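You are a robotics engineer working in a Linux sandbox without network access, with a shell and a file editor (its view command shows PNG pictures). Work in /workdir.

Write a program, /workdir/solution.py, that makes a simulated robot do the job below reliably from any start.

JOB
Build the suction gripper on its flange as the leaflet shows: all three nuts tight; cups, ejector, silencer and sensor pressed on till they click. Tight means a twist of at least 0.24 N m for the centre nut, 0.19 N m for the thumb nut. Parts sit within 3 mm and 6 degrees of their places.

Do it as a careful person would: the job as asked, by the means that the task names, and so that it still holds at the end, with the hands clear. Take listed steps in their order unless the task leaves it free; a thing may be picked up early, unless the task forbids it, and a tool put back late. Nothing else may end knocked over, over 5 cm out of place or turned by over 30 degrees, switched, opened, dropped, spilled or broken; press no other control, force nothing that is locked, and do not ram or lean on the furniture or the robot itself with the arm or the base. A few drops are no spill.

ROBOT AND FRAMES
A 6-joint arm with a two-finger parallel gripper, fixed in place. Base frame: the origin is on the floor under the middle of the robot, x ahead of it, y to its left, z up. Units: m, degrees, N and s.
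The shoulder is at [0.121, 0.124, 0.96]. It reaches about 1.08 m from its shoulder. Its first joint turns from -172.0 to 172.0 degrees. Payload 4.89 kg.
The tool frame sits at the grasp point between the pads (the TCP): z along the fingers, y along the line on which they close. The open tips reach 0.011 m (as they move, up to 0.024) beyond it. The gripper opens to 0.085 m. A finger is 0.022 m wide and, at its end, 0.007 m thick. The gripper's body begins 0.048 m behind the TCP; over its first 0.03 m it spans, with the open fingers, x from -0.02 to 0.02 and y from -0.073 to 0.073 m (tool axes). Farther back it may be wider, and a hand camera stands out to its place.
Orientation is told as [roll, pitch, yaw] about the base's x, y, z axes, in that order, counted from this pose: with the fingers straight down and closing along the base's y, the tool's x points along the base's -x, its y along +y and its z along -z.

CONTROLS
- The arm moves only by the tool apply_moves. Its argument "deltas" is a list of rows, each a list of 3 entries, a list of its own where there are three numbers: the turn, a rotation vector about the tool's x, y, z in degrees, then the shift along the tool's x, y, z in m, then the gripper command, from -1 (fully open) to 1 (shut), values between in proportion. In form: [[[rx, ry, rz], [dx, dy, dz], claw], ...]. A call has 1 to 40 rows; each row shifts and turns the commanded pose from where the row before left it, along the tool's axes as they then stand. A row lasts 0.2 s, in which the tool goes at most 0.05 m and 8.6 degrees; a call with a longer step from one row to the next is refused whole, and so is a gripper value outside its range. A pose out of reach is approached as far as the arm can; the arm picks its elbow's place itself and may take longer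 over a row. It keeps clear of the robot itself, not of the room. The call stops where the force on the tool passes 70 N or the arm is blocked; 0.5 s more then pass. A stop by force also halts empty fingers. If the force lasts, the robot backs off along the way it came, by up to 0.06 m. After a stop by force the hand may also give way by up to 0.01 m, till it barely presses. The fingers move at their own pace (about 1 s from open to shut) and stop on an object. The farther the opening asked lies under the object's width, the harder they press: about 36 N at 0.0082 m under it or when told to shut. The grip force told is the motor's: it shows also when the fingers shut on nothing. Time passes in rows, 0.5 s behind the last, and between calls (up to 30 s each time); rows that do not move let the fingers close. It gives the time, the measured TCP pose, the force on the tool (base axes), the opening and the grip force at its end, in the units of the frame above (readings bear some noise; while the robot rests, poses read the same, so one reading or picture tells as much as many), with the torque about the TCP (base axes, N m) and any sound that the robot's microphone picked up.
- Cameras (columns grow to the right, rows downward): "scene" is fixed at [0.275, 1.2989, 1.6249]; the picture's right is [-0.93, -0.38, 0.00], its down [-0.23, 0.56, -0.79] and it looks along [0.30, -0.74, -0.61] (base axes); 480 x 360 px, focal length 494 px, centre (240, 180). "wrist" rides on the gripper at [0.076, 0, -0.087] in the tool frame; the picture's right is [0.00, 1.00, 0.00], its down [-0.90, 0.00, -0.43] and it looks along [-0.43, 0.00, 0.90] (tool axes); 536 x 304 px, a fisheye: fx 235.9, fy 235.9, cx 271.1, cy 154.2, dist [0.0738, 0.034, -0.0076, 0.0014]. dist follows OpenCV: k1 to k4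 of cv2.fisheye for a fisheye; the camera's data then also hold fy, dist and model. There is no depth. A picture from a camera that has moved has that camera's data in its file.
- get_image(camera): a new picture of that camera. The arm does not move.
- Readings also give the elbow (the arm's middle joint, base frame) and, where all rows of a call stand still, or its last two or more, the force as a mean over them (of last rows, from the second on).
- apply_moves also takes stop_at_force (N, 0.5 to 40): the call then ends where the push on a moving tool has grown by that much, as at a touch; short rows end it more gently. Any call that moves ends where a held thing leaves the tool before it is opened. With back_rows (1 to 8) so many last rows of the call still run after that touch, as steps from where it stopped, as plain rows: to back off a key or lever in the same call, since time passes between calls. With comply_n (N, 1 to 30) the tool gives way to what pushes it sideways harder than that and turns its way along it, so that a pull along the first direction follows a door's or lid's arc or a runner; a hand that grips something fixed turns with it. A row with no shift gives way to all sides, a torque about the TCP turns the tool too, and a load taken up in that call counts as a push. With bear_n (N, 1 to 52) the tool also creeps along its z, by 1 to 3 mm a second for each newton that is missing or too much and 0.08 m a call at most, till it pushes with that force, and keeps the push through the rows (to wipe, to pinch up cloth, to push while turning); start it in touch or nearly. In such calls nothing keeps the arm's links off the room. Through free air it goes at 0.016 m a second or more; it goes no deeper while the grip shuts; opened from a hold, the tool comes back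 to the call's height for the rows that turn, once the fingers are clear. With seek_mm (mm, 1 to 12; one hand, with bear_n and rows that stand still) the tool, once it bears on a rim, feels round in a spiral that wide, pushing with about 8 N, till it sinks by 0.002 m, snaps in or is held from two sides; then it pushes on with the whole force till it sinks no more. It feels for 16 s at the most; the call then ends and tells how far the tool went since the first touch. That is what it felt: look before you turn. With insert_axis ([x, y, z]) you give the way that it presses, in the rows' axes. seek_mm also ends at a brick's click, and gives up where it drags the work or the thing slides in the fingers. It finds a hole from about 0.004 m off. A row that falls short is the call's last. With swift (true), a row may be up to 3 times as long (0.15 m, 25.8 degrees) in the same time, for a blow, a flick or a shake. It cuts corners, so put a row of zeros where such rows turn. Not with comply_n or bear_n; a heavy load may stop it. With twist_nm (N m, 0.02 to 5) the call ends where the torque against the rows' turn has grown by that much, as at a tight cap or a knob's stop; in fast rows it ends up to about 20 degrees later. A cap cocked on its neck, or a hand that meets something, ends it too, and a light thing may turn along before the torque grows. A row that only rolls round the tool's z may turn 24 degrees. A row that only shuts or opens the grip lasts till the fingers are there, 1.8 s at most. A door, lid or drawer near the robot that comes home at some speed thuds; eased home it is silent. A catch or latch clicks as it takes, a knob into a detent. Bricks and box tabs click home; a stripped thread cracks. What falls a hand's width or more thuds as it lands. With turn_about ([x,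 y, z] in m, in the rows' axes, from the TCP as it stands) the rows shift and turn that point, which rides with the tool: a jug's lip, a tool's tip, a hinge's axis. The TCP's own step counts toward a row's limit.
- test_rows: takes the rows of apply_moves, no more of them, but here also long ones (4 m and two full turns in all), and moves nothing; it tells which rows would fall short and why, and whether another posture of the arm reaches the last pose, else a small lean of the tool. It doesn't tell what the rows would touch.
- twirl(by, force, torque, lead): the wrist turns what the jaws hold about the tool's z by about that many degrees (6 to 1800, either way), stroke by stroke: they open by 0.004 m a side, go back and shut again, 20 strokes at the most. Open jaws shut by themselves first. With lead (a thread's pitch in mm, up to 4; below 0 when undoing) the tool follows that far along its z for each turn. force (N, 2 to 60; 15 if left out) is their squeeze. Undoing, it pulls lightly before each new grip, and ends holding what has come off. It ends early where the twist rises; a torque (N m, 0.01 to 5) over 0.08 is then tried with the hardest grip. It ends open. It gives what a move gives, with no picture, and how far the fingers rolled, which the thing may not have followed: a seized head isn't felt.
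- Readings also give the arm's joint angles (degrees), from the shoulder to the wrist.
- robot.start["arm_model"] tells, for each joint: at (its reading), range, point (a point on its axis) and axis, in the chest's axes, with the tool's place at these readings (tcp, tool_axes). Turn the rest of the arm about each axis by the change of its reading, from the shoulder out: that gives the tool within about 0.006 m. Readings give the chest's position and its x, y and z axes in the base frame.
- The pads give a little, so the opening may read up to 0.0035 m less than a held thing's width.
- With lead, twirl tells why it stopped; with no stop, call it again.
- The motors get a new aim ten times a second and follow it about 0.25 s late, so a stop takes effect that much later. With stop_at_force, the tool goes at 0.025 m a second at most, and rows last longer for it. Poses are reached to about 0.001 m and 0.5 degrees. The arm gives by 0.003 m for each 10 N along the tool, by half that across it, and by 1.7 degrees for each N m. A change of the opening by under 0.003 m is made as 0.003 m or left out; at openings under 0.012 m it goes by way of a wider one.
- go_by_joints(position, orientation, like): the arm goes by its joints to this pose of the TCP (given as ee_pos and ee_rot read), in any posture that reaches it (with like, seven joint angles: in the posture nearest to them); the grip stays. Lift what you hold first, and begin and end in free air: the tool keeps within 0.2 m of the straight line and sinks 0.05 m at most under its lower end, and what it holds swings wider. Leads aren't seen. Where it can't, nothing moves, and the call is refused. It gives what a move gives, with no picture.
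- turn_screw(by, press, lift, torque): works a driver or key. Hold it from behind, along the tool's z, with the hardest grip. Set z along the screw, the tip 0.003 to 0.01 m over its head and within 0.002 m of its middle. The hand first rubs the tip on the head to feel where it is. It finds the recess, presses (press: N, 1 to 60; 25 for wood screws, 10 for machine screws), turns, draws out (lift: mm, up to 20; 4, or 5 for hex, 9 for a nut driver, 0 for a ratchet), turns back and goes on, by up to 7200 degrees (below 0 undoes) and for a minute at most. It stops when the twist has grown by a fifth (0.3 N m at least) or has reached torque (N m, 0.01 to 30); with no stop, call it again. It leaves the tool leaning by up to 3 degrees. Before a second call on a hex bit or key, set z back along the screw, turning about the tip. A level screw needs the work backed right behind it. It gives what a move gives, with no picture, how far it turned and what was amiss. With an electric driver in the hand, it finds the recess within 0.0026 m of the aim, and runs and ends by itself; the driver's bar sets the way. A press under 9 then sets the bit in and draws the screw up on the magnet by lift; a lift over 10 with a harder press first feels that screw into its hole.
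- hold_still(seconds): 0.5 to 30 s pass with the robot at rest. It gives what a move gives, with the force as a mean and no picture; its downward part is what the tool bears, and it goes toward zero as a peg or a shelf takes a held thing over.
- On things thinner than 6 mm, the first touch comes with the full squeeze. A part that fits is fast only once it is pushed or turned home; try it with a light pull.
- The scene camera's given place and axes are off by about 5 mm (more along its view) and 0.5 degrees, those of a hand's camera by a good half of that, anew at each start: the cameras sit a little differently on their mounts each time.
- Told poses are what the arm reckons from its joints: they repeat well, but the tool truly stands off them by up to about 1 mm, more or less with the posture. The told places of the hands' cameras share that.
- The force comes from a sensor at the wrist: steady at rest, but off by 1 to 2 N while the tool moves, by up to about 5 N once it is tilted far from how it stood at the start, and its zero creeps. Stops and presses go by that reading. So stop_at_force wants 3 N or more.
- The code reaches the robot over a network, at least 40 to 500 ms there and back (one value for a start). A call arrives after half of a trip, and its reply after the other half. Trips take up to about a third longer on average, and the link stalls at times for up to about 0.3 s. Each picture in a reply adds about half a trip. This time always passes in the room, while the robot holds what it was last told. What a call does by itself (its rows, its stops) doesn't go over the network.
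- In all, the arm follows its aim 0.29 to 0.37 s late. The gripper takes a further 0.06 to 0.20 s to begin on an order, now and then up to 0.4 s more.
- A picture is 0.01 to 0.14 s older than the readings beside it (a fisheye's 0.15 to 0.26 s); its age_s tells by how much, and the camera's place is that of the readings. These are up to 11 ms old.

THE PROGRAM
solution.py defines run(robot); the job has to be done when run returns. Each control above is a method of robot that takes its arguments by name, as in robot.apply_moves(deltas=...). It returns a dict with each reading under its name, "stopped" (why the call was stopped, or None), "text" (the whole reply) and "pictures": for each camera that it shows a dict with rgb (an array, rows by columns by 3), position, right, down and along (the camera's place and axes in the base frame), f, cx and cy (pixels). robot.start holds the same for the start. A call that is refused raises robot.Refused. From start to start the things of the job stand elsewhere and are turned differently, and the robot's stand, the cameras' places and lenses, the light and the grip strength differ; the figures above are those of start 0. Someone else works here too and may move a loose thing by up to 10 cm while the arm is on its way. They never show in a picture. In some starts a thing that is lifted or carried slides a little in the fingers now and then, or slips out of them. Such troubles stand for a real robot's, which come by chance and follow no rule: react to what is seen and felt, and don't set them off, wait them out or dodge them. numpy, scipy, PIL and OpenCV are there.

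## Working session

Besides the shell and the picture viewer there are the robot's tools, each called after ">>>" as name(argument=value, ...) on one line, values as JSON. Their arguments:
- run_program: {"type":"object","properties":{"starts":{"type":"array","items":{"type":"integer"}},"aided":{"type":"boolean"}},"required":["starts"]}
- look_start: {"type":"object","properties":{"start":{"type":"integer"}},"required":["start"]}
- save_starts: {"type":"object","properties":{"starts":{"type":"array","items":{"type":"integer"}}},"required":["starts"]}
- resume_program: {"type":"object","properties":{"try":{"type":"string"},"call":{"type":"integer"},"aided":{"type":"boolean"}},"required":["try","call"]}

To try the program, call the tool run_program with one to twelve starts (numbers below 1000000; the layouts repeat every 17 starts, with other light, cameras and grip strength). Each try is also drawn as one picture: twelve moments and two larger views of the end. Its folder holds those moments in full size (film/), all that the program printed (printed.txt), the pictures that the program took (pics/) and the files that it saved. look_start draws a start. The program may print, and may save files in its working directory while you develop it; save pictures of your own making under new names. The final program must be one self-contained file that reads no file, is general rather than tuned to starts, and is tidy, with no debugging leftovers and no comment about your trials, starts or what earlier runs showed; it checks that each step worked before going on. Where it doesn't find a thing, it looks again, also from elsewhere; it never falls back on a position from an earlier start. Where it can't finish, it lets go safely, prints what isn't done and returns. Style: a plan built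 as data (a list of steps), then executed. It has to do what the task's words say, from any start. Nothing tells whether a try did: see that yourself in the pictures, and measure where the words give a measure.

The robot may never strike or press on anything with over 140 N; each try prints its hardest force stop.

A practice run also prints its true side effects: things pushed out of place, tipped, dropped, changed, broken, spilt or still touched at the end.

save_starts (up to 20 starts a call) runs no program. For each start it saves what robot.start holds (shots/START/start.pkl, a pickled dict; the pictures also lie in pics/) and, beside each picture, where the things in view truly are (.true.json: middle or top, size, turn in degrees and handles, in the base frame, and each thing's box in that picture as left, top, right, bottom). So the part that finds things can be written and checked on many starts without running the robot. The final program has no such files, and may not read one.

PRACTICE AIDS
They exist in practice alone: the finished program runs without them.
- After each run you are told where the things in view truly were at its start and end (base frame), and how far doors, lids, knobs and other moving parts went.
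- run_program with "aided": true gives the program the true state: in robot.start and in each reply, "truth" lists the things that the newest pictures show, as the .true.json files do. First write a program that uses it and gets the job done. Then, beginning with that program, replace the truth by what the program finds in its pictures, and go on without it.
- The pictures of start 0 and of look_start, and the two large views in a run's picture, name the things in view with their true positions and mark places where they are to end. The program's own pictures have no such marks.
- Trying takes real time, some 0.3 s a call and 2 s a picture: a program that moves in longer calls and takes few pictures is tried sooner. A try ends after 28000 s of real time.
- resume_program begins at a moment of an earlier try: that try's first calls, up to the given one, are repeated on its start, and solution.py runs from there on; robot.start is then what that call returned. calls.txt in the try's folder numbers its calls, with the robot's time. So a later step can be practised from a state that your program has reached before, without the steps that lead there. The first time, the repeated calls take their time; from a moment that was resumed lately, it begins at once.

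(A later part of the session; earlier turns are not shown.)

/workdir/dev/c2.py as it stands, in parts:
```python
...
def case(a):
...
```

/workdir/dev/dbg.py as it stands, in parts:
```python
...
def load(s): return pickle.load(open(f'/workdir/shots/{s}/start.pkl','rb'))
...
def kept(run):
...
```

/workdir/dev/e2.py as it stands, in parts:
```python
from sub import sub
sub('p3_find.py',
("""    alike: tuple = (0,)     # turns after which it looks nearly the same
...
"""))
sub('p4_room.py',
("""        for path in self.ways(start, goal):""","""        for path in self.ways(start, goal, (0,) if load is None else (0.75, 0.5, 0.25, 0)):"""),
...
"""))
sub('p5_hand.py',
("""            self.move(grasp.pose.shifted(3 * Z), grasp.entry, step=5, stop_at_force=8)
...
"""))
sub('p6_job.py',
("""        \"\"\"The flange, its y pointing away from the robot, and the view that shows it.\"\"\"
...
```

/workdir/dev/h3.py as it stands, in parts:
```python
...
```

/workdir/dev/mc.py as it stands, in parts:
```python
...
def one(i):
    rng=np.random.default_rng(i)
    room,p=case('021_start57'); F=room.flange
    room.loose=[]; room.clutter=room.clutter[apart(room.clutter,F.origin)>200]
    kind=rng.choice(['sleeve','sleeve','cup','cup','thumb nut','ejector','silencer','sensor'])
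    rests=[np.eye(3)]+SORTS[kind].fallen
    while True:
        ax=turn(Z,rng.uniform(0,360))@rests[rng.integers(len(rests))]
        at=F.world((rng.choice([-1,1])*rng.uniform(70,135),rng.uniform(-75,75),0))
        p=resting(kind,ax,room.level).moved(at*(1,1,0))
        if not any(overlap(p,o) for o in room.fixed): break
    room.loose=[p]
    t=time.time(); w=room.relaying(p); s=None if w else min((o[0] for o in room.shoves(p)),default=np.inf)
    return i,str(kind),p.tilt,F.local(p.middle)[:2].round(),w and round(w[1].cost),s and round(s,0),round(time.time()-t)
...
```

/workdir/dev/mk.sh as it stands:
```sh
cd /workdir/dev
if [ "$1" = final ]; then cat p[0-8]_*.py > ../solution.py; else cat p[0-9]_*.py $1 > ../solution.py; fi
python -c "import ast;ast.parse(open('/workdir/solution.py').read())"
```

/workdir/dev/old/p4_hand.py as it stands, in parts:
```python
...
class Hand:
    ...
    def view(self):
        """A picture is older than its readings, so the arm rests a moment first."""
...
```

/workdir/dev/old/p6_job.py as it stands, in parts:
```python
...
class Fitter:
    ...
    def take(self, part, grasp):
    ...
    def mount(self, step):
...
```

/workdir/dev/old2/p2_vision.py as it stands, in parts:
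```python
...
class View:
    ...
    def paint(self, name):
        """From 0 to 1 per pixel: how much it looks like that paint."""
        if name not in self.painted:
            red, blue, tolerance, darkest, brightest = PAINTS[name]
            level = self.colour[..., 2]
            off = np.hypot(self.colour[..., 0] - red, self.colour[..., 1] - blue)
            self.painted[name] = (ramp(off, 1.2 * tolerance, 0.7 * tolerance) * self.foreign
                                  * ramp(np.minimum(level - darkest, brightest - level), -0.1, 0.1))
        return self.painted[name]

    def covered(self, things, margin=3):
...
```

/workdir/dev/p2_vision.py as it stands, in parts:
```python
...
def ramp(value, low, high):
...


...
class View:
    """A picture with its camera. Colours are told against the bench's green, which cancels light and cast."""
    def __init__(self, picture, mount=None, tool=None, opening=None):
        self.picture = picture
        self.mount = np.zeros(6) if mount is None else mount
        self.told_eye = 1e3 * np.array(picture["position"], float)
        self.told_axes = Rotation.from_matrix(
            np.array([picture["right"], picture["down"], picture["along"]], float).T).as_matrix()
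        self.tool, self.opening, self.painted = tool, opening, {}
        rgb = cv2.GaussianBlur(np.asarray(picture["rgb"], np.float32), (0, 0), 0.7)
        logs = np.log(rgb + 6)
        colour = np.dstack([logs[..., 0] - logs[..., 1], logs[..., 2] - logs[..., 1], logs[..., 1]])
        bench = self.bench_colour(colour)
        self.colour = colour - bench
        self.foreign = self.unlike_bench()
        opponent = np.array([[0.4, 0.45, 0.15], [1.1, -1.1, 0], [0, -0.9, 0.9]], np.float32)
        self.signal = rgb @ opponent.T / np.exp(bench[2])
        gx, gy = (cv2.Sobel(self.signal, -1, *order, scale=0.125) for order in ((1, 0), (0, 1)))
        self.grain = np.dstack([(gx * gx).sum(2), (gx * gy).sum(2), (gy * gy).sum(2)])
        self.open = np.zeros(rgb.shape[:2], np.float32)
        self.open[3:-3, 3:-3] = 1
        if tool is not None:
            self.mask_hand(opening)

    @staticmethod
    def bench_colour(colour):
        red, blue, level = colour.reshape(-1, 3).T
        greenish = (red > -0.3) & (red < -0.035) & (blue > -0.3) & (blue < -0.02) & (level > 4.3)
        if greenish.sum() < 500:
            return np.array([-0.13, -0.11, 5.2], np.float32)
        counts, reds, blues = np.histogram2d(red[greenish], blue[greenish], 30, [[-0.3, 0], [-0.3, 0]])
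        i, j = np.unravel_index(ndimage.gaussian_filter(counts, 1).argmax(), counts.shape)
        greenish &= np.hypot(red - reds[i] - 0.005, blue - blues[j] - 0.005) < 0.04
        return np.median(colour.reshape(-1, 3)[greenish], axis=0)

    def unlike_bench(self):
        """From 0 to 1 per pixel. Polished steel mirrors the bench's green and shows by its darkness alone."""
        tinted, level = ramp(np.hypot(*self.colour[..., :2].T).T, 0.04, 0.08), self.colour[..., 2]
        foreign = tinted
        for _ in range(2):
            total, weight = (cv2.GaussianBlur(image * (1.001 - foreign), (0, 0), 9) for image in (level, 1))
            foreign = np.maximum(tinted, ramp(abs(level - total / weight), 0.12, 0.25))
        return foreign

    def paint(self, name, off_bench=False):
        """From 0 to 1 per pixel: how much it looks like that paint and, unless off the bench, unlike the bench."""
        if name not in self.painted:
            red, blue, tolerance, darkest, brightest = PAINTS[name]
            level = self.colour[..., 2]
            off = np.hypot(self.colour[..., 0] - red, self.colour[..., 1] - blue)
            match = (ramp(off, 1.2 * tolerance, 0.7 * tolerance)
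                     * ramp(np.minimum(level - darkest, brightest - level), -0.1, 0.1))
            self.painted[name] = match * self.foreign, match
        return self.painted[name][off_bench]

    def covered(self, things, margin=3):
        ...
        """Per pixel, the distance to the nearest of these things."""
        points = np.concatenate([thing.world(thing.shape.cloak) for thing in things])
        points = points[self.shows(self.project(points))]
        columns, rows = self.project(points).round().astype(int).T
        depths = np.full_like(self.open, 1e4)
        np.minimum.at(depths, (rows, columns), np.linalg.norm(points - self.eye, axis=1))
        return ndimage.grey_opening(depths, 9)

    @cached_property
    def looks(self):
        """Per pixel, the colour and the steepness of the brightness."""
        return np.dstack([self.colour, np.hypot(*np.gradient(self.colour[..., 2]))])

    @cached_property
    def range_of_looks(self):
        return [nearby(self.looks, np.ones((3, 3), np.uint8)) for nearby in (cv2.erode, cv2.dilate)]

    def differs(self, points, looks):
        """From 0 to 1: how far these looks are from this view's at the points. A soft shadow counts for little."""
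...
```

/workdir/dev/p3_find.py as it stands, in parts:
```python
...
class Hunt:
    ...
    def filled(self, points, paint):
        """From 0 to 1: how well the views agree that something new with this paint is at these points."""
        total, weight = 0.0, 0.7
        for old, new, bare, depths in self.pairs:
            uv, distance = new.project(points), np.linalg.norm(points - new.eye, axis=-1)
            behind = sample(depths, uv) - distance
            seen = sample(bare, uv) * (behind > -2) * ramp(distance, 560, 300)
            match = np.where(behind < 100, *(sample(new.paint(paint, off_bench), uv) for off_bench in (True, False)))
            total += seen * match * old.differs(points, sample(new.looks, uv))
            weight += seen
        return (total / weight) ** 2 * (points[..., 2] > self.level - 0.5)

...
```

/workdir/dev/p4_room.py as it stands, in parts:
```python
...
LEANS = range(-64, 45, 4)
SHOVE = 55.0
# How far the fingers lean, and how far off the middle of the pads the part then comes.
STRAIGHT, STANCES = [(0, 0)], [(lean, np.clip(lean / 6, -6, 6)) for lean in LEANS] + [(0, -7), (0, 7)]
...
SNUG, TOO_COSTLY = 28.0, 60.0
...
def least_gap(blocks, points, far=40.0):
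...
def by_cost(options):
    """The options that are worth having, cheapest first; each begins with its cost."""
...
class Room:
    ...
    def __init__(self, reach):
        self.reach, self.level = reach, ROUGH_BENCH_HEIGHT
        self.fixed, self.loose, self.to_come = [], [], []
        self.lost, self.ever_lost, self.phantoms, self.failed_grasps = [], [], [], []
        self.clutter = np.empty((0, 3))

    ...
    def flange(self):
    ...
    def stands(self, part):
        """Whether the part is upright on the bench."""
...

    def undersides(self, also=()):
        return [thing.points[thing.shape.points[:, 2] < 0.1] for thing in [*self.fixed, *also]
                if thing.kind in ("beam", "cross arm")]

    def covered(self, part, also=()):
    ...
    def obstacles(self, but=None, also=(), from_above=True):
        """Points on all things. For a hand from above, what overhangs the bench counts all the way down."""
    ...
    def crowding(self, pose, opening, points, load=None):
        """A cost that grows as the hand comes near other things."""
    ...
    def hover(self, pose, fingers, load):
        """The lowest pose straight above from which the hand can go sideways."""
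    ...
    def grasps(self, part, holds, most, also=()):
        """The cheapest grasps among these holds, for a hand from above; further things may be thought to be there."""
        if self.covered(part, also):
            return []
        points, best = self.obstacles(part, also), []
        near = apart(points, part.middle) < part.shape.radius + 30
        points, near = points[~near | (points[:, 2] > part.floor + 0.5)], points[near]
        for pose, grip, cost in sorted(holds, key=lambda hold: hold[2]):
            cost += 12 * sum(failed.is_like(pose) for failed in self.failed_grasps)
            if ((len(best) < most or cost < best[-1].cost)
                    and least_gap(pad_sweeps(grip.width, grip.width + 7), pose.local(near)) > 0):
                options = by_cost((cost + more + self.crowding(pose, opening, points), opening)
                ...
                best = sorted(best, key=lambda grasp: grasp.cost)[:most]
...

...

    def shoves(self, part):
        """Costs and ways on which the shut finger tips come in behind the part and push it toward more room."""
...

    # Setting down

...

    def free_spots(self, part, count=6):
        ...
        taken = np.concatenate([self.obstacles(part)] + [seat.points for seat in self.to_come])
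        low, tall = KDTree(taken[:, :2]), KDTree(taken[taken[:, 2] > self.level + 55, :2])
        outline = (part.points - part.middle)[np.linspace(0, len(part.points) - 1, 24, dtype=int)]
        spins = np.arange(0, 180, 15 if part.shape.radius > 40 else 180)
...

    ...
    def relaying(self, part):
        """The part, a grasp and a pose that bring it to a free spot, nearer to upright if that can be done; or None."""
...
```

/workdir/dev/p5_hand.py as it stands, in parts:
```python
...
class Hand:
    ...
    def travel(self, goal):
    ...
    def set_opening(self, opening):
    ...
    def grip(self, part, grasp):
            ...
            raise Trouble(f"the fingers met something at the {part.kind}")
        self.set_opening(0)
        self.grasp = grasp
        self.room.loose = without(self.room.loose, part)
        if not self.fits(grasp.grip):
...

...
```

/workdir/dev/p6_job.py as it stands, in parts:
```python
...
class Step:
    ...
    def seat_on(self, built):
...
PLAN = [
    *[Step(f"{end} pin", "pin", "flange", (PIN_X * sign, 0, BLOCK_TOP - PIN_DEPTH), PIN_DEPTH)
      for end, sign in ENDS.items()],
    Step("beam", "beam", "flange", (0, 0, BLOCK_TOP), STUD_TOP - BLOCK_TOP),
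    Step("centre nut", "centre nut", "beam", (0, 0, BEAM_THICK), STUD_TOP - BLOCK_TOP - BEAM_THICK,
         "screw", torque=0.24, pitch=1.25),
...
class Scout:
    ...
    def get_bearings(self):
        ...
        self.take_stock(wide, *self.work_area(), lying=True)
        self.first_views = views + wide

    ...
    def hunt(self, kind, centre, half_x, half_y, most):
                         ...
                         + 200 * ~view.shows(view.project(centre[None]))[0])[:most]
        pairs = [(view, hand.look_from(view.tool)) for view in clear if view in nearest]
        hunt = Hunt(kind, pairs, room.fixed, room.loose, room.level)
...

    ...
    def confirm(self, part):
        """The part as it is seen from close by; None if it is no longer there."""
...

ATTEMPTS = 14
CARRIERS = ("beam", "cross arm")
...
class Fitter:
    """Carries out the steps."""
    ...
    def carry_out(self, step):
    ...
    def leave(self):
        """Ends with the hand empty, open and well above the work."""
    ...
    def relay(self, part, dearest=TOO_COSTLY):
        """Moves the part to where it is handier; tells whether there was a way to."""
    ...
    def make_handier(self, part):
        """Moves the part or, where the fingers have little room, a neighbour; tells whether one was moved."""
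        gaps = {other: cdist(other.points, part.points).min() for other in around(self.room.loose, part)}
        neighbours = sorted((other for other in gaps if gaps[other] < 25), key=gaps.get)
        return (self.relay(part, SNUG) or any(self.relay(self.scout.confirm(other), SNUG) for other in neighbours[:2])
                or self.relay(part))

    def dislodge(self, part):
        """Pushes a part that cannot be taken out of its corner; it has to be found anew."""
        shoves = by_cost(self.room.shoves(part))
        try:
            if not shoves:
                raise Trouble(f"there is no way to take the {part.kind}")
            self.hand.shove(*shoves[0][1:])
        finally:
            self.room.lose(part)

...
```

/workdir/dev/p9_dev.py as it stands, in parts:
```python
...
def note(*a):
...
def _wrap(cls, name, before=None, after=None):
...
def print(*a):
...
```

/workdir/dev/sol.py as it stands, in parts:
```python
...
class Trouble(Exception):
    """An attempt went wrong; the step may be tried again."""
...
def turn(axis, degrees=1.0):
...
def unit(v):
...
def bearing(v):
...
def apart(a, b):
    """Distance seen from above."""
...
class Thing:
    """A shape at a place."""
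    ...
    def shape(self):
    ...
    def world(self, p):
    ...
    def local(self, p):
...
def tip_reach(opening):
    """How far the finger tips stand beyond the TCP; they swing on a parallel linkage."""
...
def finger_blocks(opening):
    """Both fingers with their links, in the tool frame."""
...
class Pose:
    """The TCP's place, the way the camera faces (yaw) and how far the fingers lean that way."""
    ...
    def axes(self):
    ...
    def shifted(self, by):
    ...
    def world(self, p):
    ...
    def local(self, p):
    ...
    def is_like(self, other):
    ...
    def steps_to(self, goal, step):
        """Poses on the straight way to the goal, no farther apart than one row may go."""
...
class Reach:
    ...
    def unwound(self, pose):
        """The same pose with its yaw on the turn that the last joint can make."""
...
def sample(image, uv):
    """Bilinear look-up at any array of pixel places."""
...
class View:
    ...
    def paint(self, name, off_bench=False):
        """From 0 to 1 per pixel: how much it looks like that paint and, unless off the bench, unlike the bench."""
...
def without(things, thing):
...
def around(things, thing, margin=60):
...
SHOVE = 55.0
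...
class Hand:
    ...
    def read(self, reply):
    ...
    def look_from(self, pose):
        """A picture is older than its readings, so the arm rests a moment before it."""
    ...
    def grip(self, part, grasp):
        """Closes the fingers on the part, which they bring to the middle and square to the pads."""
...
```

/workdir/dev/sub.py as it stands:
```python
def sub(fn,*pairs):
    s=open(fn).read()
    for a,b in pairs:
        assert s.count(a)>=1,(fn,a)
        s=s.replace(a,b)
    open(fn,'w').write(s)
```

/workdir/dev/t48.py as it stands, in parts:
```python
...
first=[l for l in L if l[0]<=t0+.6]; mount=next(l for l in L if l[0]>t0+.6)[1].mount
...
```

```bash
cd /workdir/dev; mkdir -p old5; cp p?_*.py old5/; python - <<'E'
from sub import sub
s=open('p4_room.py').read()
a=s.index('    def shoves(self, part):'); b=s.index('    # Setting down')
s=s[:a]+'''    def pushes(self, part):
        """The shifts by which the part can slide, each with a cost for how cramped it is in the end."""
        bare = self.obstacles(part, from_above=False)
        solid, plan = KDTree(bare[bare[:, 2] > part.floor + 0.5]), KDTree(self.obstacles(part)[:, :2])
        for heading, stroke in product(self.flange.yaw + np.arange(0, 360, 22.5), STROKES):
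            push = stroke * turn(Z, heading) @ X
            now, *later = (solid.query(part.points + share * push)[0].min() for share in np.linspace(0, 1, 6))
            if min(later) > min(2.5, 0.7 * now):
                room = plan.query((part.points + push)[:, :2])[0].min()
                yield (max(0, 40 - room) + max(0, 125 - apart(part.middle + push, self.flange.origin))) / 3, push

    def shove(self, part):
        """The entry, start and end of the best way for the shut finger tips to push the part; or None."""
        filled, bare, fingers = self.obstacles(), self.obstacles(part, from_above=False), finger_blocks(0)
        best, least = None, TOO_COSTLY + 10
        for (cost, push), side, lean, aside in product(by_cost(self.pushes(part)), (-135, -90, 90, 135, 180),
                                                       (40, 0, -30, -45, -60), (0, -10, 10)):
            way, pose = unit(push), Pose(np.zeros(3), bearing(push) + side, lean)
            tips = pose.world([(x, y, tip_reach(0)) for x, y in product((-11, 11), (-7, 7))])
            at = np.r_[(part.middle - tips.mean(0))[:2], part.floor + 2 - tips[:, 2].min()] + aside * np.cross(Z, way)
            start, cost = self.reach.unwound(pose.shifted(at)), cost + abs(aside) / 2 + 4 * (side % 90 > 0)
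            if cost >= least or least_gap(fingers, start.local(part.points)) > -2:
                continue
            while least_gap(fingers, start.local(part.points)) < 4:
                start = start.shifted(-2 * way)
            entry, end = start.shifted(-75 * pose.axes[:, 2]), start.shifted(push + 4 * way)
            path = start.steps_to(end, 15)[::-1] + entry.steps_to(start, 15)[::-1]
            cost += self.crowding(entry, 0, filled)
            if all(cost + self.crowding(on_way, 0, bare) < least for on_way in path):
                best, least = (entry, start, end), cost + max(self.crowding(on_way, 0, bare) for on_way in path)
        return best

'''+s[b:]
open('p4_room.py','w').write(s)
sub('p4_room.py',("SHOVE = 55.0\n","STROKES = (55, 25)\n"),
("""        low, tall = KDTree(taken[:, :2]), KDTree(taken[taken[:, 2] > self.level + 55, :2])
""","""        awkward = [other.points for other in without(self.loose, part) if self.covered(other) or not self.stands(other)]
        low = KDTree(taken[:, :2])
        tall = KDTree(np.concatenate([taken[taken[:, 2] > self.level + 55], *awkward])[:, :2])
"""),
("""    def undersides(self, also=()):""",'''    def neighbours(self, part, within):
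        """The loose parts that come this near to the part, the nearest first."""
        gaps = {other: cdist(other.points, part.points).min() for other in around(self.loose, part, within)}
        return sorted((other for other in gaps if gaps[other] < within), key=gaps.get)

    def undersides(self, also=()):'''))
sub('p6_job.py',("""        gaps = {other: cdist(other.points, part.points).min() for other in around(self.room.loose, part)}
        neighbours = sorted((other for other in gaps if gaps[other] < 25), key=gaps.get)
        return (self.relay(part, SNUG) or any(self.relay(self.scout.confirm(other), SNUG) for other in neighbours[:2])
""","""        neighbours = self.room.neighbours(part, 25)[:2]
        return (self.relay(part, SNUG) or any(self.relay(self.scout.confirm(other), SNUG) for other in neighbours)
"""),
('''        """Pushes a part that cannot be taken out of its corner; it has to be found anew."""
        shoves = by_cost(self.room.shoves(part))
        try:
            if not shoves:
                raise Trouble(f"there is no way to take the {part.kind}")
            self.hand.shove(*shoves[0][1:])
''','''        """Clears the way to a part that cannot be taken, or pushes it out of its corner; then it is found anew."""
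        shove = self.room.shove(part)
        if not shove and any(self.relay(self.scout.confirm(other)) for other in self.room.neighbours(part, 70)):
            return
        try:
            if not shove:
                raise Trouble(f"there is no way to take the {part.kind}")
            self.hand.shove(*shove)
'''))
# memory
sub('p2_vision.py',("""            match = (ramp(off, 1.2 * tolerance, 0.7 * tolerance)
                     * ramp(np.minimum(level - darkest, brightest - level), -0.1, 0.1))
            self.painted[name] = match * self.foreign, match
        return self.painted[name][off_bench]
""","""            self.painted[name] = (ramp(off, 1.2 * tolerance, 0.7 * tolerance)
                                  * ramp(np.minimum(level - darkest, brightest - level), -0.1, 0.1))
        return self.painted[name] if off_bench else self.painted[name] * self.foreign
"""),
("""        bench = self.bench_colour(colour)
        self.colour = colour - bench
        self.foreign = self.unlike_bench()
        opponent = np.array([[0.4, 0.45, 0.15], [1.1, -1.1, 0], [0, -0.9, 0.9]], np.float32)
        self.signal = rgb @ opponent.T / np.exp(bench[2])
        gx, gy = (cv2.Sobel(self.signal, -1, *order, scale=0.125) for order in ((1, 0), (0, 1)))
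        self.grain = np.dstack([(gx * gx).sum(2), (gx * gy).sum(2), (gy * gy).sum(2)])
""","""        self.bench = self.bench_colour(colour)
        self.colour = colour - self.bench
"""),
("""        rgb = cv2.GaussianBlur(np.asarray(picture["rgb"], np.float32), (0, 0), 0.7)
        logs = np.log(rgb + 6)
""","""        logs = np.log(self.smoothed() + 6)
"""),
("np.zeros(rgb.shape[:2], np.float32)","np.zeros(logs.shape[:2], np.float32)"),
("""    @staticmethod
    def bench_colour""",'''    def afresh(self):
        """The same view, without the memory that its worked-out images take."""
        return View(self.picture, self.mount, self.tool, self.opening)

    def smoothed(self):
        return cv2.GaussianBlur(np.asarray(self.picture["rgb"], np.float32), (0, 0), 0.7)

    @cached_property
    def signal(self):
        """Brightness and two opponent colours, in which edges are sought."""
        opponent = np.array([[0.4, 0.45, 0.15], [1.1, -1.1, 0], [0, -0.9, 0.9]], np.float32)
        return self.smoothed() @ opponent.T / np.exp(self.bench[2])

    @cached_property
    def grain(self):
        gx, gy = (cv2.Sobel(self.signal, -1, *order, scale=0.125) for order in ((1, 0), (0, 1)))
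        return np.dstack([(gx * gx).sum(2), (gx * gy).sum(2), (gy * gy).sum(2)])

    @staticmethod
    def bench_colour'''),
("    def unlike_bench(self):\n        \"\"\"From 0 to 1 per pixel. Polished steel mirrors the bench's green and shows by its darkness alone.\"\"\"","    @cached_property\n    def foreign(self):\n        \"\"\"From 0 to 1 per pixel: unlike the bench. Polished steel mirrors its green and shows by darkness alone.\"\"\""))
sub('p6_job.py',("self.first_views = views + wide","self.first_views = [view.afresh() for view in views + wide]"),
("pairs = [(view, hand.look_from(view.tool))","pairs = [(view.afresh(), hand.look_from(view.tool))"))
E
sed -i 's/s=None if w else min((o\[0\] for o in room.shoves(p)),default=np.inf)/s=None if w else (1 if room.shove(p) else 999)/' mc.py
cat > c3.py <<'E'
from c2 import *
for a in sys.argv[1:]:
    room,p=case(a); F=room.flange
    t=time.time(); w=room.relaying(p); print(a,w and (w[1].grip.centre,round(w[1].cost),w[1].pose.lean,w[2].lean),time.time()-t)
    t=time.time(); S=room.shove(p)
    if S: e,s,en=S; print('  ',F.local(s.world((0,0,24))).round(),F.local(en.world((0,0,24))).round(),round(s.yaw-F.yaw),s.lean)
    print(time.time()-t, room.neighbours(p,70))
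E
python c3.py 021_start52 021_start57 018_start11:6 018_start12:3 018_start10:3 | cut -c1-200;  python t48.py; OMP_NUM_THREADS=1 OPENBLAS_NUM_THREADS=1 python mc.py 70 | grep -E "None [0-9.]+ [0-9]+$|relay"
```

```text
021_start52 None 4.08675217628479
   [-96.  30.  10.] [-123.   19.   10.] 68 -45
23.89388632774353 [Thing(kind='cross arm', origin=array([595.51773065, 463.48104746, 739.81063368]), axes=array([[ 0.11409043, -0.99347037,  0.        ],
       [ 0.99347037,  0.11409043,  0.        ],
       [ 0.        ,  0.        ,  1.        ]]))]
021_start57 None 10.867701768875122
   [ 93. -59.  10.] [115.  -5.  10.] -22 -45
24.151324033737183 []
018_start11:6 None 1.0845394134521484
   [-131.  -14.   10.] [-154.  -69.   10.] 158 -45
2.6733992099761963 []
018_start12:3 None 1.8744986057281494
   [ 95. -29.  12.] [ 72. -84.  12.] -22 -60
22.21518301963806 [Thing(kind='ejector', origin=array([505.44770458, 256.16433429, 740.15585042]), axes=array([[-0.26218558, -0.96499608, -0.00642527],
       [ 0.96500326, -0.26221204,  0.00368086],
       [-0.0052368 , -0.00523533,  0.99997258]]))]
018_start10:3 ((0, -50.0, 31), 21, 32, -57.99999999999999) 1.9033253192901611
   [-239. -138.    8.] [-210. -138.    8.] 180 -30
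1.402862548828125 [Thing(kind='ejector', origin=array([555.7129613 , 547.03544366, 739.75901995]), axes=array([[ 7.47875761e-01, -6.63834157e-01, -2.46127645e-03],
       [ 6.63836398e-01,  7.47877811e-01,  1.28040777e-04],
       [ 1.75573620e-03, -1.72964349e-03,  9.99996963e-01]])), Thing(kind='thumb nut', origin=array([533.21851587, 375.92666075, 739.71063368]), axes=array([[-1.00000000e+00,  1.23318536e-05,  0.00000
       [-1.23318536e-05, -1.00000000e+00,  0.00000000e+00],
       [ 0.00000000e+00,  0.00000000e+00,  1.00000000e+00]]))]
7 262.32
[(array([634.76373774, 436.79280257, 765.18185105]), 1, np.float64(0.4669180470255105))] 7.42477560043335 425.764
1 cup 78 [-132.  -28.] None 1 7
2 silencer 0 [-76.  15.] None 1 17
4 ejector 90 [-101.  -10.] None 1 37
8 ejector 90 [-121.   55.] None 1 13
9 cup 180 [-121.   32.] None 1 20
10 silencer 180 [80.  2.] None 999 24
11 sleeve 0 [103.  24.] None 1 30
12 thumb nut 0 [-82. -23.] None 1 27
14 sleeve 90 [-126.   21.] None 1 14
15 sensor 90 [92. -6.] None 1 20
16 thumb nut 90 [93. 18.] None 1 26
21 cup 78 [114.  74.] None 1 5
23 sleeve 0 [-84.  32.] None 1 32
26 silencer 97 [-116.   47.] None 1 9
28 ejector 90 [-132.    5.] None 1 10
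31 thumb nut 180 [101.  27.] None 1 30
32 sensor 0 [-91.  28.] None 1 17
33 sensor 90 [87. 13.] None 999 23
36 cup 0 [-96.  27.] None 1 28
37 sleeve 90 [-116.  -27.] None 1 10
39 sensor 90 [90. 12.] None 999 25
40 thumb nut 180 [92. 15.] None 999 29
41 ejector 90 [124.  52.] None 1 3
43 thumb nut 90 [125.  13.] None 1 9
45 sensor 90 [123.   2.] None 1 10
49 sleeve 0 [-111.   23.] None 1 36
51 cup 180 [-84.  43.] None 1 29
57 sleeve 90 [ 92. -16.] None 999 27
59 silencer 97 [ 95. -47.] None 1 11
62 cup 78 [89. 29.] None 999 28
67 silencer 97 [-89.  15.] None 999 21
relay 39 shove [24, 24, 24, 24, 24] of 70
```

```bash
cd /workdir/dev; python - <<'E'
from sub import sub
sub('p4_room.py',("""            cost += 12 * sum(failed.is_like(pose) for failed in self.failed_grasps)
""","""            cost += self.staleness(pose)
"""),
("""            cost += self.crowding(entry, 0, filled)
            if all""","""            cost += self.crowding(entry, 0, filled) + 2 * self.staleness(start)
            if all"""),
("""    # Ways
""",'''    def staleness(self, pose):
        """A cost for a pose that was tried before, to no avail."""
        return 12 * sum(tried.is_like(pose) for tried in self.tried)

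    # Ways
'''),("self.failed_grasps","self.tried"))
sub('p5_hand.py',("failed_grasps","tried"),
("""        self.set_opening(0)
        self.travel(self.hover(entry))
""","""        self.room.tried.append(start)
        self.set_opening(0)
        self.travel(self.hover(entry))
"""))
sub('p3_find.py',("""            match = np.where(behind < 100, *(sample(new.paint(paint, off_bench), uv) for off_bench in (True, False)))
""","""            match = sample(new.paint(paint, off_bench=True), uv) * np.where(behind < 100, 1, sample(new.foreign, uv))
"""))
E
grep -n "failed_grasps" p*.py; python t48.py; python h3.py 021_start57:0 021_start57:1 021_start49:0 021_start49:1 021_start49:2 021_start49:3 021_start64:1 021_start64:2; grep -E "rough|examined" ../runs/021_start57/log.txt | head -4 | cut -c1-120;  grep -E "rough|examined" ../runs/021_start49/log.txt | head -8 | cut -c1-120; sh mk.sh final; python names.py
```

```text
7 262.116
[(array([634.3539445 , 435.89637325, 765.55768573]), 1, np.float64(0.4687285583903614))] 7.602619409561157 422.164
021_start57:0 rough [656. 125. 744.] t90 s0.71 exam [656.8 125.8 743.3] t90 90:0.56 90:0.52 89:0.35 91:0.33 7s
021_start57:1 rough [601. 242. 754.] t7 s0.55 exam [600.3 242.7 751.4] t0 0:0.45 0:0.40 1:0.31 179:0.28 5s
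021_start49:0 rough [652. 212. 745.] t95 s0.70 exam [652.4 212.  743.7] t90 90:0.52 90:0.52 93:0.31 88:0.31 5s
021_start49:1 rough [555. 365. 750.] t23 s0.36 exam [553.7 366.9 748. ] t0 0:0.15 0:0.14 0:0.11 163:0.04 90:0.03 12s
021_start49:2 rough [544. 262. 748.] t96 s0.74 exam [544.3 261.9 748. ] t90 90:0.73 90:0.73 92:0.49 88:0.48 0:0.15 9s
021_start49:3 rough [494. 197. 748.] t87 s0.61 exam [494.3 197.3 748. ] t90 90:0.53 90:0.52 90:0.38 89:0.36 0:0.08 7s
021_start64:1 rough [591. 489. 754.] t11 s0.48 exam [591.4 488.7 751.2] t0 0:0.43 0:0.37 0:0.30 179:0.27 90:0.08 4s
021_start64:2 none
162   rough [656.4,125.,742.8] 87 0.71 [568.5,128.6,831.3] 132 0.30
182   examined [656.8,125.8,743.3] 90 89:0.37 91:0.34 90:0.50 90:0.54
1366   rough [600.8,242.5,754.6] 6 0.55
1385   examined [600.3,242.7,751.4] 0 1:0.31 179:0.28 0:0.46 0:0.41
197   rough [651.5,212.,744.3] 84 0.70
218   examined [652.3,212.,743.7] 90 89:0.29 92:0.29 90:0.53 90:0.51
371   rough [555.4,364.7,751.5] 24 0.34 [728.5,220.,860.2] 109 0.15
399   examined [553.7,366.9,748.] 0 1:0.11 162:0.04 0:0.15 0:0.14 90:0.03 180:0.03
463   rough [544.,262.2,749.5] 90 0.74 [674.1,131.6,855.2] 59 0.31
488   examined [544.3,261.9,748.] 90 88:0.51 92:0.49 0:0.16 0:0.15 90:0.73 90:0.73
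584   rough [493.6,196.9,748.8] 89 0.61
607   examined [494.3,197.3,748.] 90 90:0.38 89:0.36 0:0.08 0:0.08 90:0.53 90:0.52
undefined set()
unused {'POST_Y', 'POST_TOP', 'NEST_TOP', 'SLEEVE_HEIGHT', 'GROOVE_FLOOR', 'PIN_X', 'BEAM_STUD_TOP', '_', 'run', 'PIN_DEPTH'}
unused methods {'__init__'}
long []
```

```bash
cd /workdir; grep -E "HUNT|rough|examined|PRINT|survey|LOOK" runs/021_start64/log.txt | cut -c1-140; for s in 49 50 60; do echo == $s; grep -E "HUNT|examined|PRINT|survey|LOOK|stopped" runs/021_start$s/log.txt | cut -c1-120; done
```

```text
31   survey
220 PRINT beam: the sleeve slipped out of the fingers (forced)
225   HUNT sleeve [595.3,319.8,739.4] 200 200
256   rough
256   survey 100
347 PRINT beam: the sleeve slipped out of the fingers
351   HUNT sleeve [554.6,464.5,739.4] 200 200
379   rough [590.9,488.4,754.4] 11 0.48
398   examined [591.4,488.7,751.2] 0 0:0.30 180:0.28 0:0.43 0:0.37 90:0.08
417 PRINT beam: the beam slipped out of the fingers
421   HUNT beam [845.3,216.5,739.4] 200 200
454   rough
454   survey 100
604 PRINT centre nut: the centre nut slipped out of the fingers (forced)
615   HUNT centre nut [685.2,234.7,739.4] 200 200
648   rough [676.4,269.2,817.8] 140 0.35 [678.2,165.5,751.2] 48 0.18 [665.,289.1,764.5] 48 0.16
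672   examined [677.9,266.3,810.4] 0 139:0.08 29:0.07 0:0.21 0:0.19 90:0.09 180:0.05
933 PRINT left cross arm: the cross arm slipped out of the fingers (forced)
946   HUNT cross arm [683.9,340.3,739.4] 200 200
974   rough [629.6,439.3,754.5] 108 0.32
996   examined None None 97:0.02 76:0.04 39:-0.00 15:0.00 9:0.00 44:0.00 75:0.00 103:-0.00 125:0.00 160:0.00 156:0.00 123:0.03 107:0.02 76:0
996   survey 100
1040   HUNT cross arm [744.6,235.1,739.4] 540 340
1107   rough [609.2,462.8,753.1] 91 0.33
1147   examined [611.1,464.4,750.4] 90 91:0.10 67:0.04 33:-0.00 1:0.00 32:0.00 60:0.00 87:0.00 118:0.00 150:0.00 175:0.00 147:0.00 120:0.06 
1256 PRINT right cross arm: the cross arm slipped out of the fingers (forced)
1269   HUNT cross arm [687.1,130.9,739.4] 200 200
1301   rough [585.1,134.1,764.8] 1 0.47
1326   examined [584.8,134.7,761.7] 0 0:0.29 24:0.12 64:-0.00 94:-0.00 119:0.01 146:0.00 179:0.01 150:0.02 120:0.02 92:0.01 64:-0.00 24:0.09
1597 PRINT right thumb nut: the thumb nut slipped out of the fingers (forced)
1610   HUNT thumb nut [662.7,99.1,739.4] 200 200
1642   rough [636.,68.7,748.2] 54 0.40
1666   examined [634.2,66.6,747.4] 0 58:0.00 121:0.00 0:0.26 0:0.25 90:0.11 90:0.10 180:0.07 180:0.06
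1954 PRINT far right sleeve: the sleeve slipped out of the fingers (forced)
1959   HUNT sleeve [591.,488.4,739.4] 200 200
1991   rough [614.6,465.6,748.5] 93 0.59
2013   examined [615.7,465.9,747.4] 90 90:0.35 90:0.33 0:0.08 0:0.08 90:0.50 90:0.47
2101 PRINT near right sleeve: the sleeve slipped out of the fingers (forced)
2116   HUNT sleeve [626.,246.7,739.4] 200 200
2148   rough [614.6,404.7,753.3] 6 0.46
2169   examined [614.8,403.,751.2] 0 0:0.25 180:0.19 0:0.37 0:0.36 90:0.02
2290 PRINT far right cup: the cup slipped out of the fingers (forced)
2295   HUNT cup [892.,37.2,739.4] 200 200
2328   rough [897.6,62.3,753.3] 124 0.35
2350   examined [898.1,57.4,751.2] 78 136:0.00 54:0.05 0:0.03 0:0.05 78:0.29 78:0.07 180:0.06 180:0.08
2575 PRINT The gripper is built.
== 49
36   survey
118     seek [-1.6,2.2,-14.5] w 7.90 F [0.7,-0.3,0.6]  stopped in row 3: it sank and 
147 PRINT right pin: the pin slipped out of the fingers (forced)
160   HUNT pin [634.9,264.1,740.] 200 200
218   examined [652.3,212.,743.7] 90 89:0.29 92:0.29 90:0.53 90:0.51
278     seek [-1.7,2.1,-14.9] w 7.90 F [0.2,0.,1.4]  stopped in row 3: it sank and 
332     stopped stopped in row 4: the held thing left the tool; the commanded pose is now the measured one
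332 PRINT beam: the thumb nut slipped out of the fingers
336   HUNT thumb nut [557.6,372.6,740.] 200 200
399   examined [553.7,366.9,748.] 0 1:0.11 162:0.04 0:0.15 0:0.14 90:0.03 180:0.03
423 PRINT beam: the sleeve slipped out of the fingers (forced)
428   HUNT sleeve [505.9,315.9,740.] 200 200
488   examined [544.3,261.9,748.] 90 88:0.51 92:0.49 0:0.16 0:0.15 90:0.73 90:0.73
546 PRINT beam: the sleeve slipped out of the fingers (forced)
551   HUNT sleeve [493.1,154.3,740.] 200 200
607   examined [494.3,197.3,748.] 90 90:0.38 89:0.36 0:0.08 0:0.08 90:0.53 90:0.52
657     stopped stopped in row 4: the held thing left the tool; the commanded pose is now the measured one
657 PRINT beam: the beam slipped out of the fingers
662   HUNT beam [731.1,277.6,740.] 200 200
699   survey 100
1070     seek [-1.6,0.1,-7.9] w 22.10 F [-0.2,-0.7,-1.]  stopped in row 3: it sank and 
1076     seek [-2.,-1.4,-3.8] w 22.10 F [0.1,-0.3,0.4]  stopped in row 3: it sank and 
1115 PRINT right cross arm: the cross arm slipped out of the fingers (forced)
1120   HUNT cross arm [636.4,525.2,740.] 200 200
1178   examined [759.8,580.7,762.3] 0 0:0.27 11:0.00 45:0.05 89:0.02 121:0.01 155:0.01 177:0.00 154:0.00 123:0.01 88:0.0
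1202 PRINT right cross arm: the cross arm slipped out of the fingers (forced)
1217   HUNT cross arm [704.1,394.7,740.] 200 200
1290   examined [743.5,461.,762.3] 0 0:0.27 22:0.09 45:0.07 89:0.02 123:0.01 151:0.01 175:0.00 153:0.01 120:0.01 90:0.03
1328     seek [-2.1,-1.4,-22.9] w 22.10 F [-0.9,0.2,0.8]  stopped in row 3: it sank and 
1588     seek [-0.9,1.1,-4.3] w 23.10 F [-0.6,-0.8,0.3]  stopped in row 3: it sank and 
1796     seek [1.8,0.5,-33.] w 15.50 F [-0.5,-0.1,0.3]  stopped in row 3: it sank and 
1826 PRINT near left sleeve: the sleeve slipped out of the fingers (forced)
1841   HUNT sleeve [585.2,389.9,740.] 200 200
1905   examined [562.5,443.8,751.8] 0 1:0.38 180:0.34 0:0.54 0:0.52 90:0.05
1918 PRINT near left sleeve: the sleeve slipped out of the fingers (forced)
1923   HUNT sleeve [562.4,443.5,740.] 200 200
1988   examined [563.2,443.4,751.8] 0 0:0.39 180:0.34 0:0.53 0:0.50 90:0.05
2171     seek [0.7,1.,-8.5] w 28.70 F [-0.1,1.6,0.8]  stopped in row 3: it sank and 
2201 PRINT far right cup: the cup slipped out of the fingers (forced)
2215   HUNT cup [653.1,163.8,740.] 200 200
2273   examined [495.9,89.3,751.8] 78 75:0.23 100:0.00 0:0.05 0:0.04 78:0.31 78:0.06 180:0.05 180:0.05
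2335     seek [0.8,-1.5,-5.1] w 29.00 F [-0.2,-0.1,2.4]  stopped in row 3: it sank and 
2492     seek [-0.2,0.8,-9.2] w 28.10 F [-0.8,0.2,1.1]  stopped in row 3: it sank and 
2540     seek [-0.7,-0.2,-6.2] w 17.50 F [0.5,-0.6,1.7]  stopped in row 3: it sank and 
2551 PRINT The gripper is built.
== 50
32   survey
238 PRINT beam: the sleeve was not between the fingers
242   LOOK ROUND [530.8,366.8,739.9]
267 PRINT beam: the sleeve slipped out of the fingers (forced)
271   HUNT sleeve [519.6,427.5,739.9] 200 200
326   examined [519.,428.6,751.7] 0 0:0.37 180:0.34 0:0.53 0:0.48 90:0.05
379     seek [-1.3,-0.8,-30.1] w 36.10 F [-0.6,-0.3,-3.4]  stopped in row 3: it sank and 
411 PRINT centre nut: the centre nut slipped out of the fingers (forced)
422   HUNT centre nut [585.,285.9,739.9] 200 200
476   examined [585.5,451.7,758.] 90 90:0.22 83:0.11 0:0.08 90:0.23 90:0.15 180:0.05
754     stopped stopped in row 4: the held thing left the tool; the commanded pose is now the measured one
754 PRINT left cross arm: the cross arm slipped out of the fingers
759   HUNT cross arm [593.5,537.2,739.9] 200 200
820   examined [588.1,525.5,762.2] 0 0:0.21 11:0.12 63:0.00 91:-0.00 121:0.00 150:0.00 175:0.00 147:0.00 119:0.01 93:0.0
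844 PRINT left cross arm: the cross arm slipped out of the fingers (forced)
856   HUNT cross arm [583.7,391.3,739.9] 200 200
906   examined [583.,430.,750.9] 90 91:0.12 91:0.13 37:0.00 11:-0.00 24:0.00 49:0.00 87:0.00 114:0.00 148:-0.00 179:0.00
975     seek [0.1,-0.7,-11.8] w 22.10 F [-0.1,-0.8,-0.6]  stopped in row 3: it sank and 
1047     seek [-0.3,-1.1,-23.] w 22.10 F [-0.1,-0.4,-0.1]  stopped in row 3: it sank and 
1083 PRINT left thumb nut: the thumb nut slipped out of the fingers (forced)
1095   HUNT thumb nut [583.8,391.8,739.9] 200 200
1152   examined [682.7,269.8,747.9] 0 1:0.24 179:0.12 0:0.37 0:0.34 90:0.17 90:0.15 180:0.09 180:0.09
1383     seek [0.2,-2.7,-4.8] w 23.20 F [0.5,-0.3,-0.6]  stopped in row 3: it sank and 
1576 PRINT far left sleeve: the sleeve slipped out of the fingers (forced)
1582   HUNT sleeve [436.5,365.1,739.9] 200 200
1614   survey 100
1694     seek [0.1,-1.1,-33.] w 16.00 F [-0.3,-0.8,-0.3]  stopped in row 3: it sank and 
1732     seek [0.5,-1.2,-33.] w 14.80 F [-0.2,-0.4,-0.8]  stopped in row 3: it sank and 
1770     seek [-0.5,-1.5,-33.] w 16.00 F [-0.2,-0.8,-0.4]  stopped in row 3: it sank and 
1801 PRINT near right sleeve: the sleeve slipped out of the fingers (forced)
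1816   HUNT sleeve [534.4,181.4,739.9] 200 200
1871   examined [442.4,338.5,747.9] 90 89:0.46 91:0.45 0:0.09 0:0.08 90:0.65 90:0.65
1929     seek [0.7,-1.5,-33.1] w 14.80 F [-0.5,-0.4,-0.8]  stopped in row 3: it sank and 
1969     seek [0.2,-3.,-8.1] w 28.80 F [-0.5,-0.7,1.1]  stopped in row 3: it sank and 
2014     seek [-0.4,-1.9,-7.7] w 28.80 F [0.2,-0.3,0.6]  stopped in row 3: it sank and 
2055     seek [-0.5,-0.2,-6.6] w 29.10 F [-0.2,-0.8,0.5]  stopped in row 3: it sank and 
2100     seek [1.1,6.4,-9.4] w 28.00 F [0.3,-0.1,0.7]  stopped in row 3: it sank and 
2100 PRINT near right cup: the cup does not find its seat
2155     seek [-2.,0.3,-6.5] w 29.10 F [-0.9,-0.9,1.9]  stopped in row 3: it sank and 
2268     seek [1.4,-0.8,-6.9] w 17.10 F [0.5,-0.6,-0.6]  stopped in row 3: it sank and 
2278 PRINT The gripper is built.
== 60
34   survey
153     seek [-1.2,-0.4,-13.5] w 8.00 F [-0.5,0.1,0.9]  stopped in row 3: it sank and 
475     seek [0.2,-1.2,-22.4] w 22.10 F [0.4,0.1,0.4]  stopped in row 3: it sank and 
543 PRINT right cross arm: the cross arm slipped out of the fingers (forced)
557   HUNT cross arm [589.1,230.8,739.8] 200 200
619   examined [588.3,188.5,762.1] 0 0:0.25 17:0.10 64:-0.00 92:0.00 120:0.01 150:0.00 180:0.01 149:0.00 121:0.01 89:-0.
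687 PRINT right cross arm: the cross arm slipped out of the fingers (forced)
701   HUNT cross arm [585.5,217.6,739.8] 200 200
760   examined [614.1,159.1,762.1] 0 1:0.27 16:0.13 63:0.00 95:-0.00 117:-0.00 156:0.01 172:0.01 165:0.01 115:0.03 82:0.
843     seek [-1.4,-0.3,-12.1] w 22.10 F [-0.7,-0.9,1.]  stopped in row 3: it sank and 
860   LOOK ROUND [636.9,129.2,739.8]
871   HUNT sensor [636.9,129.2,739.8] 200 200
938   examined [662.6,118.4,747.7] 90 90:0.15 93:0.01 90:0.22
1188     seek [-0.1,-2.1,-4.9] w 23.20 F [0.5,-0.2,1.]  stopped in row 3: it sank and 
1426 PRINT near left sleeve: the sleeve was not between the fingers
1432   LOOK ROUND [452.,466.2,739.8]
1457 PRINT near left sleeve: the sleeve slipped out of the fingers (forced)
1463   HUNT sleeve [427.3,398.5,739.8] 200 200
1523   examined [427.,399.8,751.6] 0 1:0.27 179:0.24 0:0.39 0:0.34 90:0.03
1591     seek [1.3,-1.3,-33.2] w 15.20 F [-0.3,-1.1,1.1]  stopped in row 3: it sank and 
1625 PRINT near right sleeve: the sleeve slipped out of the fingers (forced)
1640   HUNT sleeve [499.3,347.7,739.8] 200 200
1700   examined [436.3,521.1,747.8] 90 87:0.33 94:0.32 0:0.08 0:0.09 90:0.48 90:0.45
1750 PRINT near right sleeve: the sleeve slipped out of the fingers (forced)
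1756   HUNT sleeve [445.9,517.2,739.8] 200 200
1818   examined [445.3,517.6,751.6] 0 0:0.29 180:0.25 0:0.41 0:0.38
1844     seek [1.2,-1.4,-32.7] w 16.00 F [0.5,-0.4,0.9]  stopped in row 3: it sank and 
1888     seek [0.8,-3.2,-8.1] w 29.10 F [-0.7,-0.7,4.7]  stopped in row 3: it sank and 
1924 PRINT near left cup: the cup slipped out of the fingers (forced)
1939   HUNT cup [532.4,439.5,739.8] 200 200
1999   examined [488.5,356.3,751.6] 78 78:0.29 97:0.00 0:0.08 0:0.06 78:0.42 78:0.09 180:0.04 180:0.04
2092     seek [2.6,-1.5,-7.4] w 28.50 F [-0.8,-1.1,3.8]  stopped in row 3: it sank and 
2143     seek [0.,0.5,-7.2] w 28.50 F [0.1,2.7,0.9]  stopped in row 3: it sank and 
2183     seek [-0.6,-0.3,-8.2] w 28.80 F [0.2,-0.2,0.7]  stopped in row 3: it sank and 
2332     seek [-0.6,-1.7,-9.9] w 28.00 F [-0.6,-0.2,1.4]  stopped in row 3: it sank and 
2369 PRINT silencer: the silencer slipped out of the fingers (forced)
2384   HUNT silencer [586.8,277.7,739.8] 200 200
2434   examined [710.1,214.2,748.] 97 45:0.00 123:0.09 0:0.13 0:0.11 97:0.39 97:0.18 180:0.09 180:0.09
2529     seek [-0.5,-0.5,-5.6] w 17.30 F [-1.1,-1.,1.5]  stopped in row 3: it sank and 
2544 PRINT The gripper is built.
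```

```bash
cd /workdir/dev; cat > f3.py <<'E'


def run(robot):
    import pickle
    best = None
    for name in ("021_start52", "021_start57"):
        f = open(f"/workdir/runs/{name}/calls.txt").read().split("\n")
        t = [float(l.split()[1]) for l in f if l.strip() and l.split()[0].isdigit()][-1]
        if best is None or abs(t - robot.start["time_s"]) < best[0]:
            best = abs(t - robot.start["time_s"]), name
    name = best[1]; st = int(name[9:])
    first = pickle.load(open(f"/workdir/shots/{st % 17}/start.pkl", "rb"))
    for k in ("arm_model", "chest position"):
        robot.start.setdefault(k, first[k])
    f = open(f"/workdir/runs/{name}/kept.pkl", "rb"); L = []
    while True:
        try: L.append(pickle.load(f))
        except EOFError: break
    t0 = next(float(l.split()[0]) for l in open(f"/workdir/runs/{name}/log.txt") if " flange <" in l)
    fitter = Fitter(robot, PLAN); room, hand, scout = fitter.room, fitter.hand, fitter.scout
    t, p, m, at, yaw, lean, op, (loose, fixed), room.clutter, room.level = L[-1]
    hand.mount[:] = m
    scout.first_views = [View(l[1], hand.mount, Pose(*l[3:6]), l[6]) for l in L if l[0] <= t0 + 0.6]
    room.loose, room.fixed = [Thing(*x) for x in loose], [Thing(*x) for x in fixed]
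    fitter.built = {"flange": room.flange, **{s.title: x for s, x in zip(PLAN, room.fixed[3:])}}
    seats = {"flange": room.flange}
    for s in PLAN: seats[s.title] = s.seat_on(seats)
    room.to_come = [seats[s.title] for s in PLAN]
    todo = [s for s in PLAN if s.title not in fitter.built]
    scout.wanted = Counter(s.kind for s in todo)
    room.lost = [Thing(todo[0].kind, {52: np.array([645., 402, 760]), 57: np.array([600., 242, 760])}[st])]
    del L
    _wrap(Hand, "shove", before=lambda s, *a: note("  SHOVE", *a))
    try:
        fitter.carry_out(todo[0])
        print("done")
    except GiveUp as e:
        print(e)
    fitter.leave()
E
sed -i 's/^ATTEMPTS = 14/ATTEMPTS = 14/' p6_job.py; sh mk.sh f3.py; tail -2 ../runs/021_start52/calls.txt ../runs/021_start57/calls.txt 2>/dev/null || (tail -n 2 ../runs/021_start52/calls.txt; tail -n 2 ../runs/021_start57/calls.txt)
```

```text
547 1360.4 s apply_moves
548 1362.1 s apply_moves
815 2354.6 s apply_moves
816 2355.8 s apply_moves
```

>>> resume_program(try="021_start52", call=548)

```text
start 52: the program ran to its end; ended at 1859 s after 130 calls; force stops 0; side effects: none; picture: runs/022_start52/film.png
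truly, at the start (base frame, m): gripper beam middle [0.74, 0.377, 0.757], turned 92.0 degrees; cross arm middle [0.595, 0.464, 0.762], turned -96.0 degrees; spacer sleeve middle [0.679, 0.37, 0.752], turned -117.0 degrees; spacer sleeve middle [0.561, 0.387, 0.752], turned -66.0 degrees; cross arm middle [0.741, 0.567, 0.762], turned -109.0 degrees; spacer sleeve middle [0.502, 0.398, 0.752], turned -89.0 degrees; spacer sleeve middle [0.451, 0.557, 0.752], turned -30.0 degrees; centre nut middle [0.577, 0.663, 0.751], turned -35.0 degrees; thumb nut middle [0.485, 0.633, 0.748], turned -121.0 degrees; suction cup middle [0.508, 0.333, 0.753], turned 120.0 degrees; suction cup middle [0.508, -0.028, 0.753], turned -74.0 degrees; thumb nut middle [0.483, 0.491, 0.748], turned 102.0 degrees; suction cup middle [0.506, 0.085, 0.753], turned 3.0 degrees; suction cup middle [0.611, 0.169, 0.753], turned 16.0 degrees; vacuum ejector middle [0.589, -0.064, 0.757], turned -104.0 degrees; silencer middle [0.561, 0.082, 0.752], turned -169.0 degrees
truly, at the end (base frame, m): gripper beam middle [0.635, 0.285, 0.801], turned -91.0 degrees; cross arm middle [0.555, 0.505, 0.762], turned 9.0 degrees; spacer sleeve middle [0.636, 0.524, 0.752], turned -177.0 degrees; spacer sleeve middle [0.505, 0.265, 0.752], turned -81.0 degrees; cross arm middle [0.741, 0.567, 0.762], turned -109.0 degrees; spacer sleeve middle [0.502, 0.398, 0.752], turned -89.0 degrees; spacer sleeve middle [0.451, 0.557, 0.752], turned -30.0 degrees; centre nut middle [0.635, 0.285, 0.811], turned -171.0 degrees; thumb nut middle [0.485, 0.633, 0.748], turned -121.0 degrees; suction cup middle [0.508, 0.333, 0.753], turned 120.0 degrees; suction cup middle [0.508, -0.028, 0.753], turned -74.0 degrees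; thumb nut middle [0.483, 0.491, 0.748], turned 102.0 degrees; suction cup middle [0.506, 0.085, 0.753], turned 3.0 degrees; suction cup middle [0.635, 0.064, 0.753], turned 1.0 degrees; vacuum ejector middle [0.589, -0.064, 0.757], turned -104.0 degrees; silencer middle [0.561, 0.082, 0.752], turned -169.0 degrees
done
```

>>> resume_program(try="021_start57", call=816)

```text
start 57: the program ran to its end; ended at 3575 s after 530 calls; force stops 0; side effects: none; picture: runs/023_start57/film.png
truly, at the start (base frame, m): dowel pin middle [0.586, 0.147, 0.754], turned -163.0 degrees; dowel pin middle [0.649, -0.023, 0.754], turned 83.0 degrees; gripper beam middle [0.785, 0.326, 0.757], turned -86.0 degrees; cross arm middle [0.665, 0.519, 0.762], turned -12.0 degrees; spacer sleeve middle [0.632, 0.426, 0.752], turned -61.0 degrees; spacer sleeve middle [0.507, 0.346, 0.752], turned 82.0 degrees; cross arm middle [0.757, 0.6, 0.762], turned -15.0 degrees; spacer sleeve middle [0.515, 0.401, 0.752], turned -8.0 degrees; spacer sleeve middle [0.798, 0.723, 0.752], turned 147.0 degrees; centre nut middle [0.588, 0.712, 0.751], turned -129.0 degrees; thumb nut middle [0.577, 0.523, 0.748], turned -23.0 degrees; suction cup middle [0.516, 0.193, 0.753], turned -132.0 degrees; suction cup middle [0.586, 0.093, 0.753], turned -126.0 degrees; thumb nut middle [0.58, 0.446, 0.748], turned 94.0 degrees; suction cup middle [0.574, 0.025, 0.753], turned 139.0 degrees; suction cup middle [0.648, 0.028, 0.753], turned 30.0 degrees
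truly, at the end (base frame, m): gripper beam middle [0.635, 0.336, 0.801], turned -89.0 degrees; cross arm middle [0.633, 0.441, 0.817], turned -89.0 degrees; spacer sleeve middle [0.688, 0.234, 0.819], turned -92.0 degrees; spacer sleeve middle [0.583, 0.44, 0.819], turned 69.0 degrees; cross arm middle [0.638, 0.232, 0.817], turned -88.0 degrees; spacer sleeve middle [0.682, 0.442, 0.819], turned -34.0 degrees; spacer sleeve middle [0.608, 0.245, 0.752], turned 178.0 degrees; centre nut middle [0.636, 0.336, 0.811], turned 164.0 degrees; thumb nut middle [0.633, 0.441, 0.815], turned -116.0 degrees; suction cup middle [0.516, 0.193, 0.753], turned -132.0 degrees; suction cup middle [0.586, 0.093, 0.753], turned -126.0 degrees; thumb nut middle [0.637, 0.231, 0.815], turned 36.0 degrees; suction cup middle [0.574, 0.025, 0.753], turned 139.0 degrees; suction cup middle [0.648, 0.028, 0.753], turned 30.0 degrees; vacuum ejector middle [0.854, 0.3, 0.757], turned 70.0 degrees; silencer middle [0.86, 0.168, 0.752], turned -105.0 degrees
near right sleeve: there is no way to take the sleeve
near right sleeve: there is no way to take the sleeve
near right sleeve: there is no way to take the sleeve
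near right sleeve: there is no way to take the sleeve
near right sleeve: there is no way to take the sleeve
near right sleeve: there is no way to take the sleeve
near right sleeve: there is no way to take the sleeve
near right sleeve: there is no way to take the sleeve
near right sleeve: there is no way to take the sleeve
near right sleeve: there is no way to take the sleeve
near right sleeve: there is no way to take the sleeve
near right sleeve: there is no way to take the sleeve
near right sleeve: there is no way to take the sleeve
near right sleeve: there is no way to take the sleeve
all attempts at the near right sleeve failed
```

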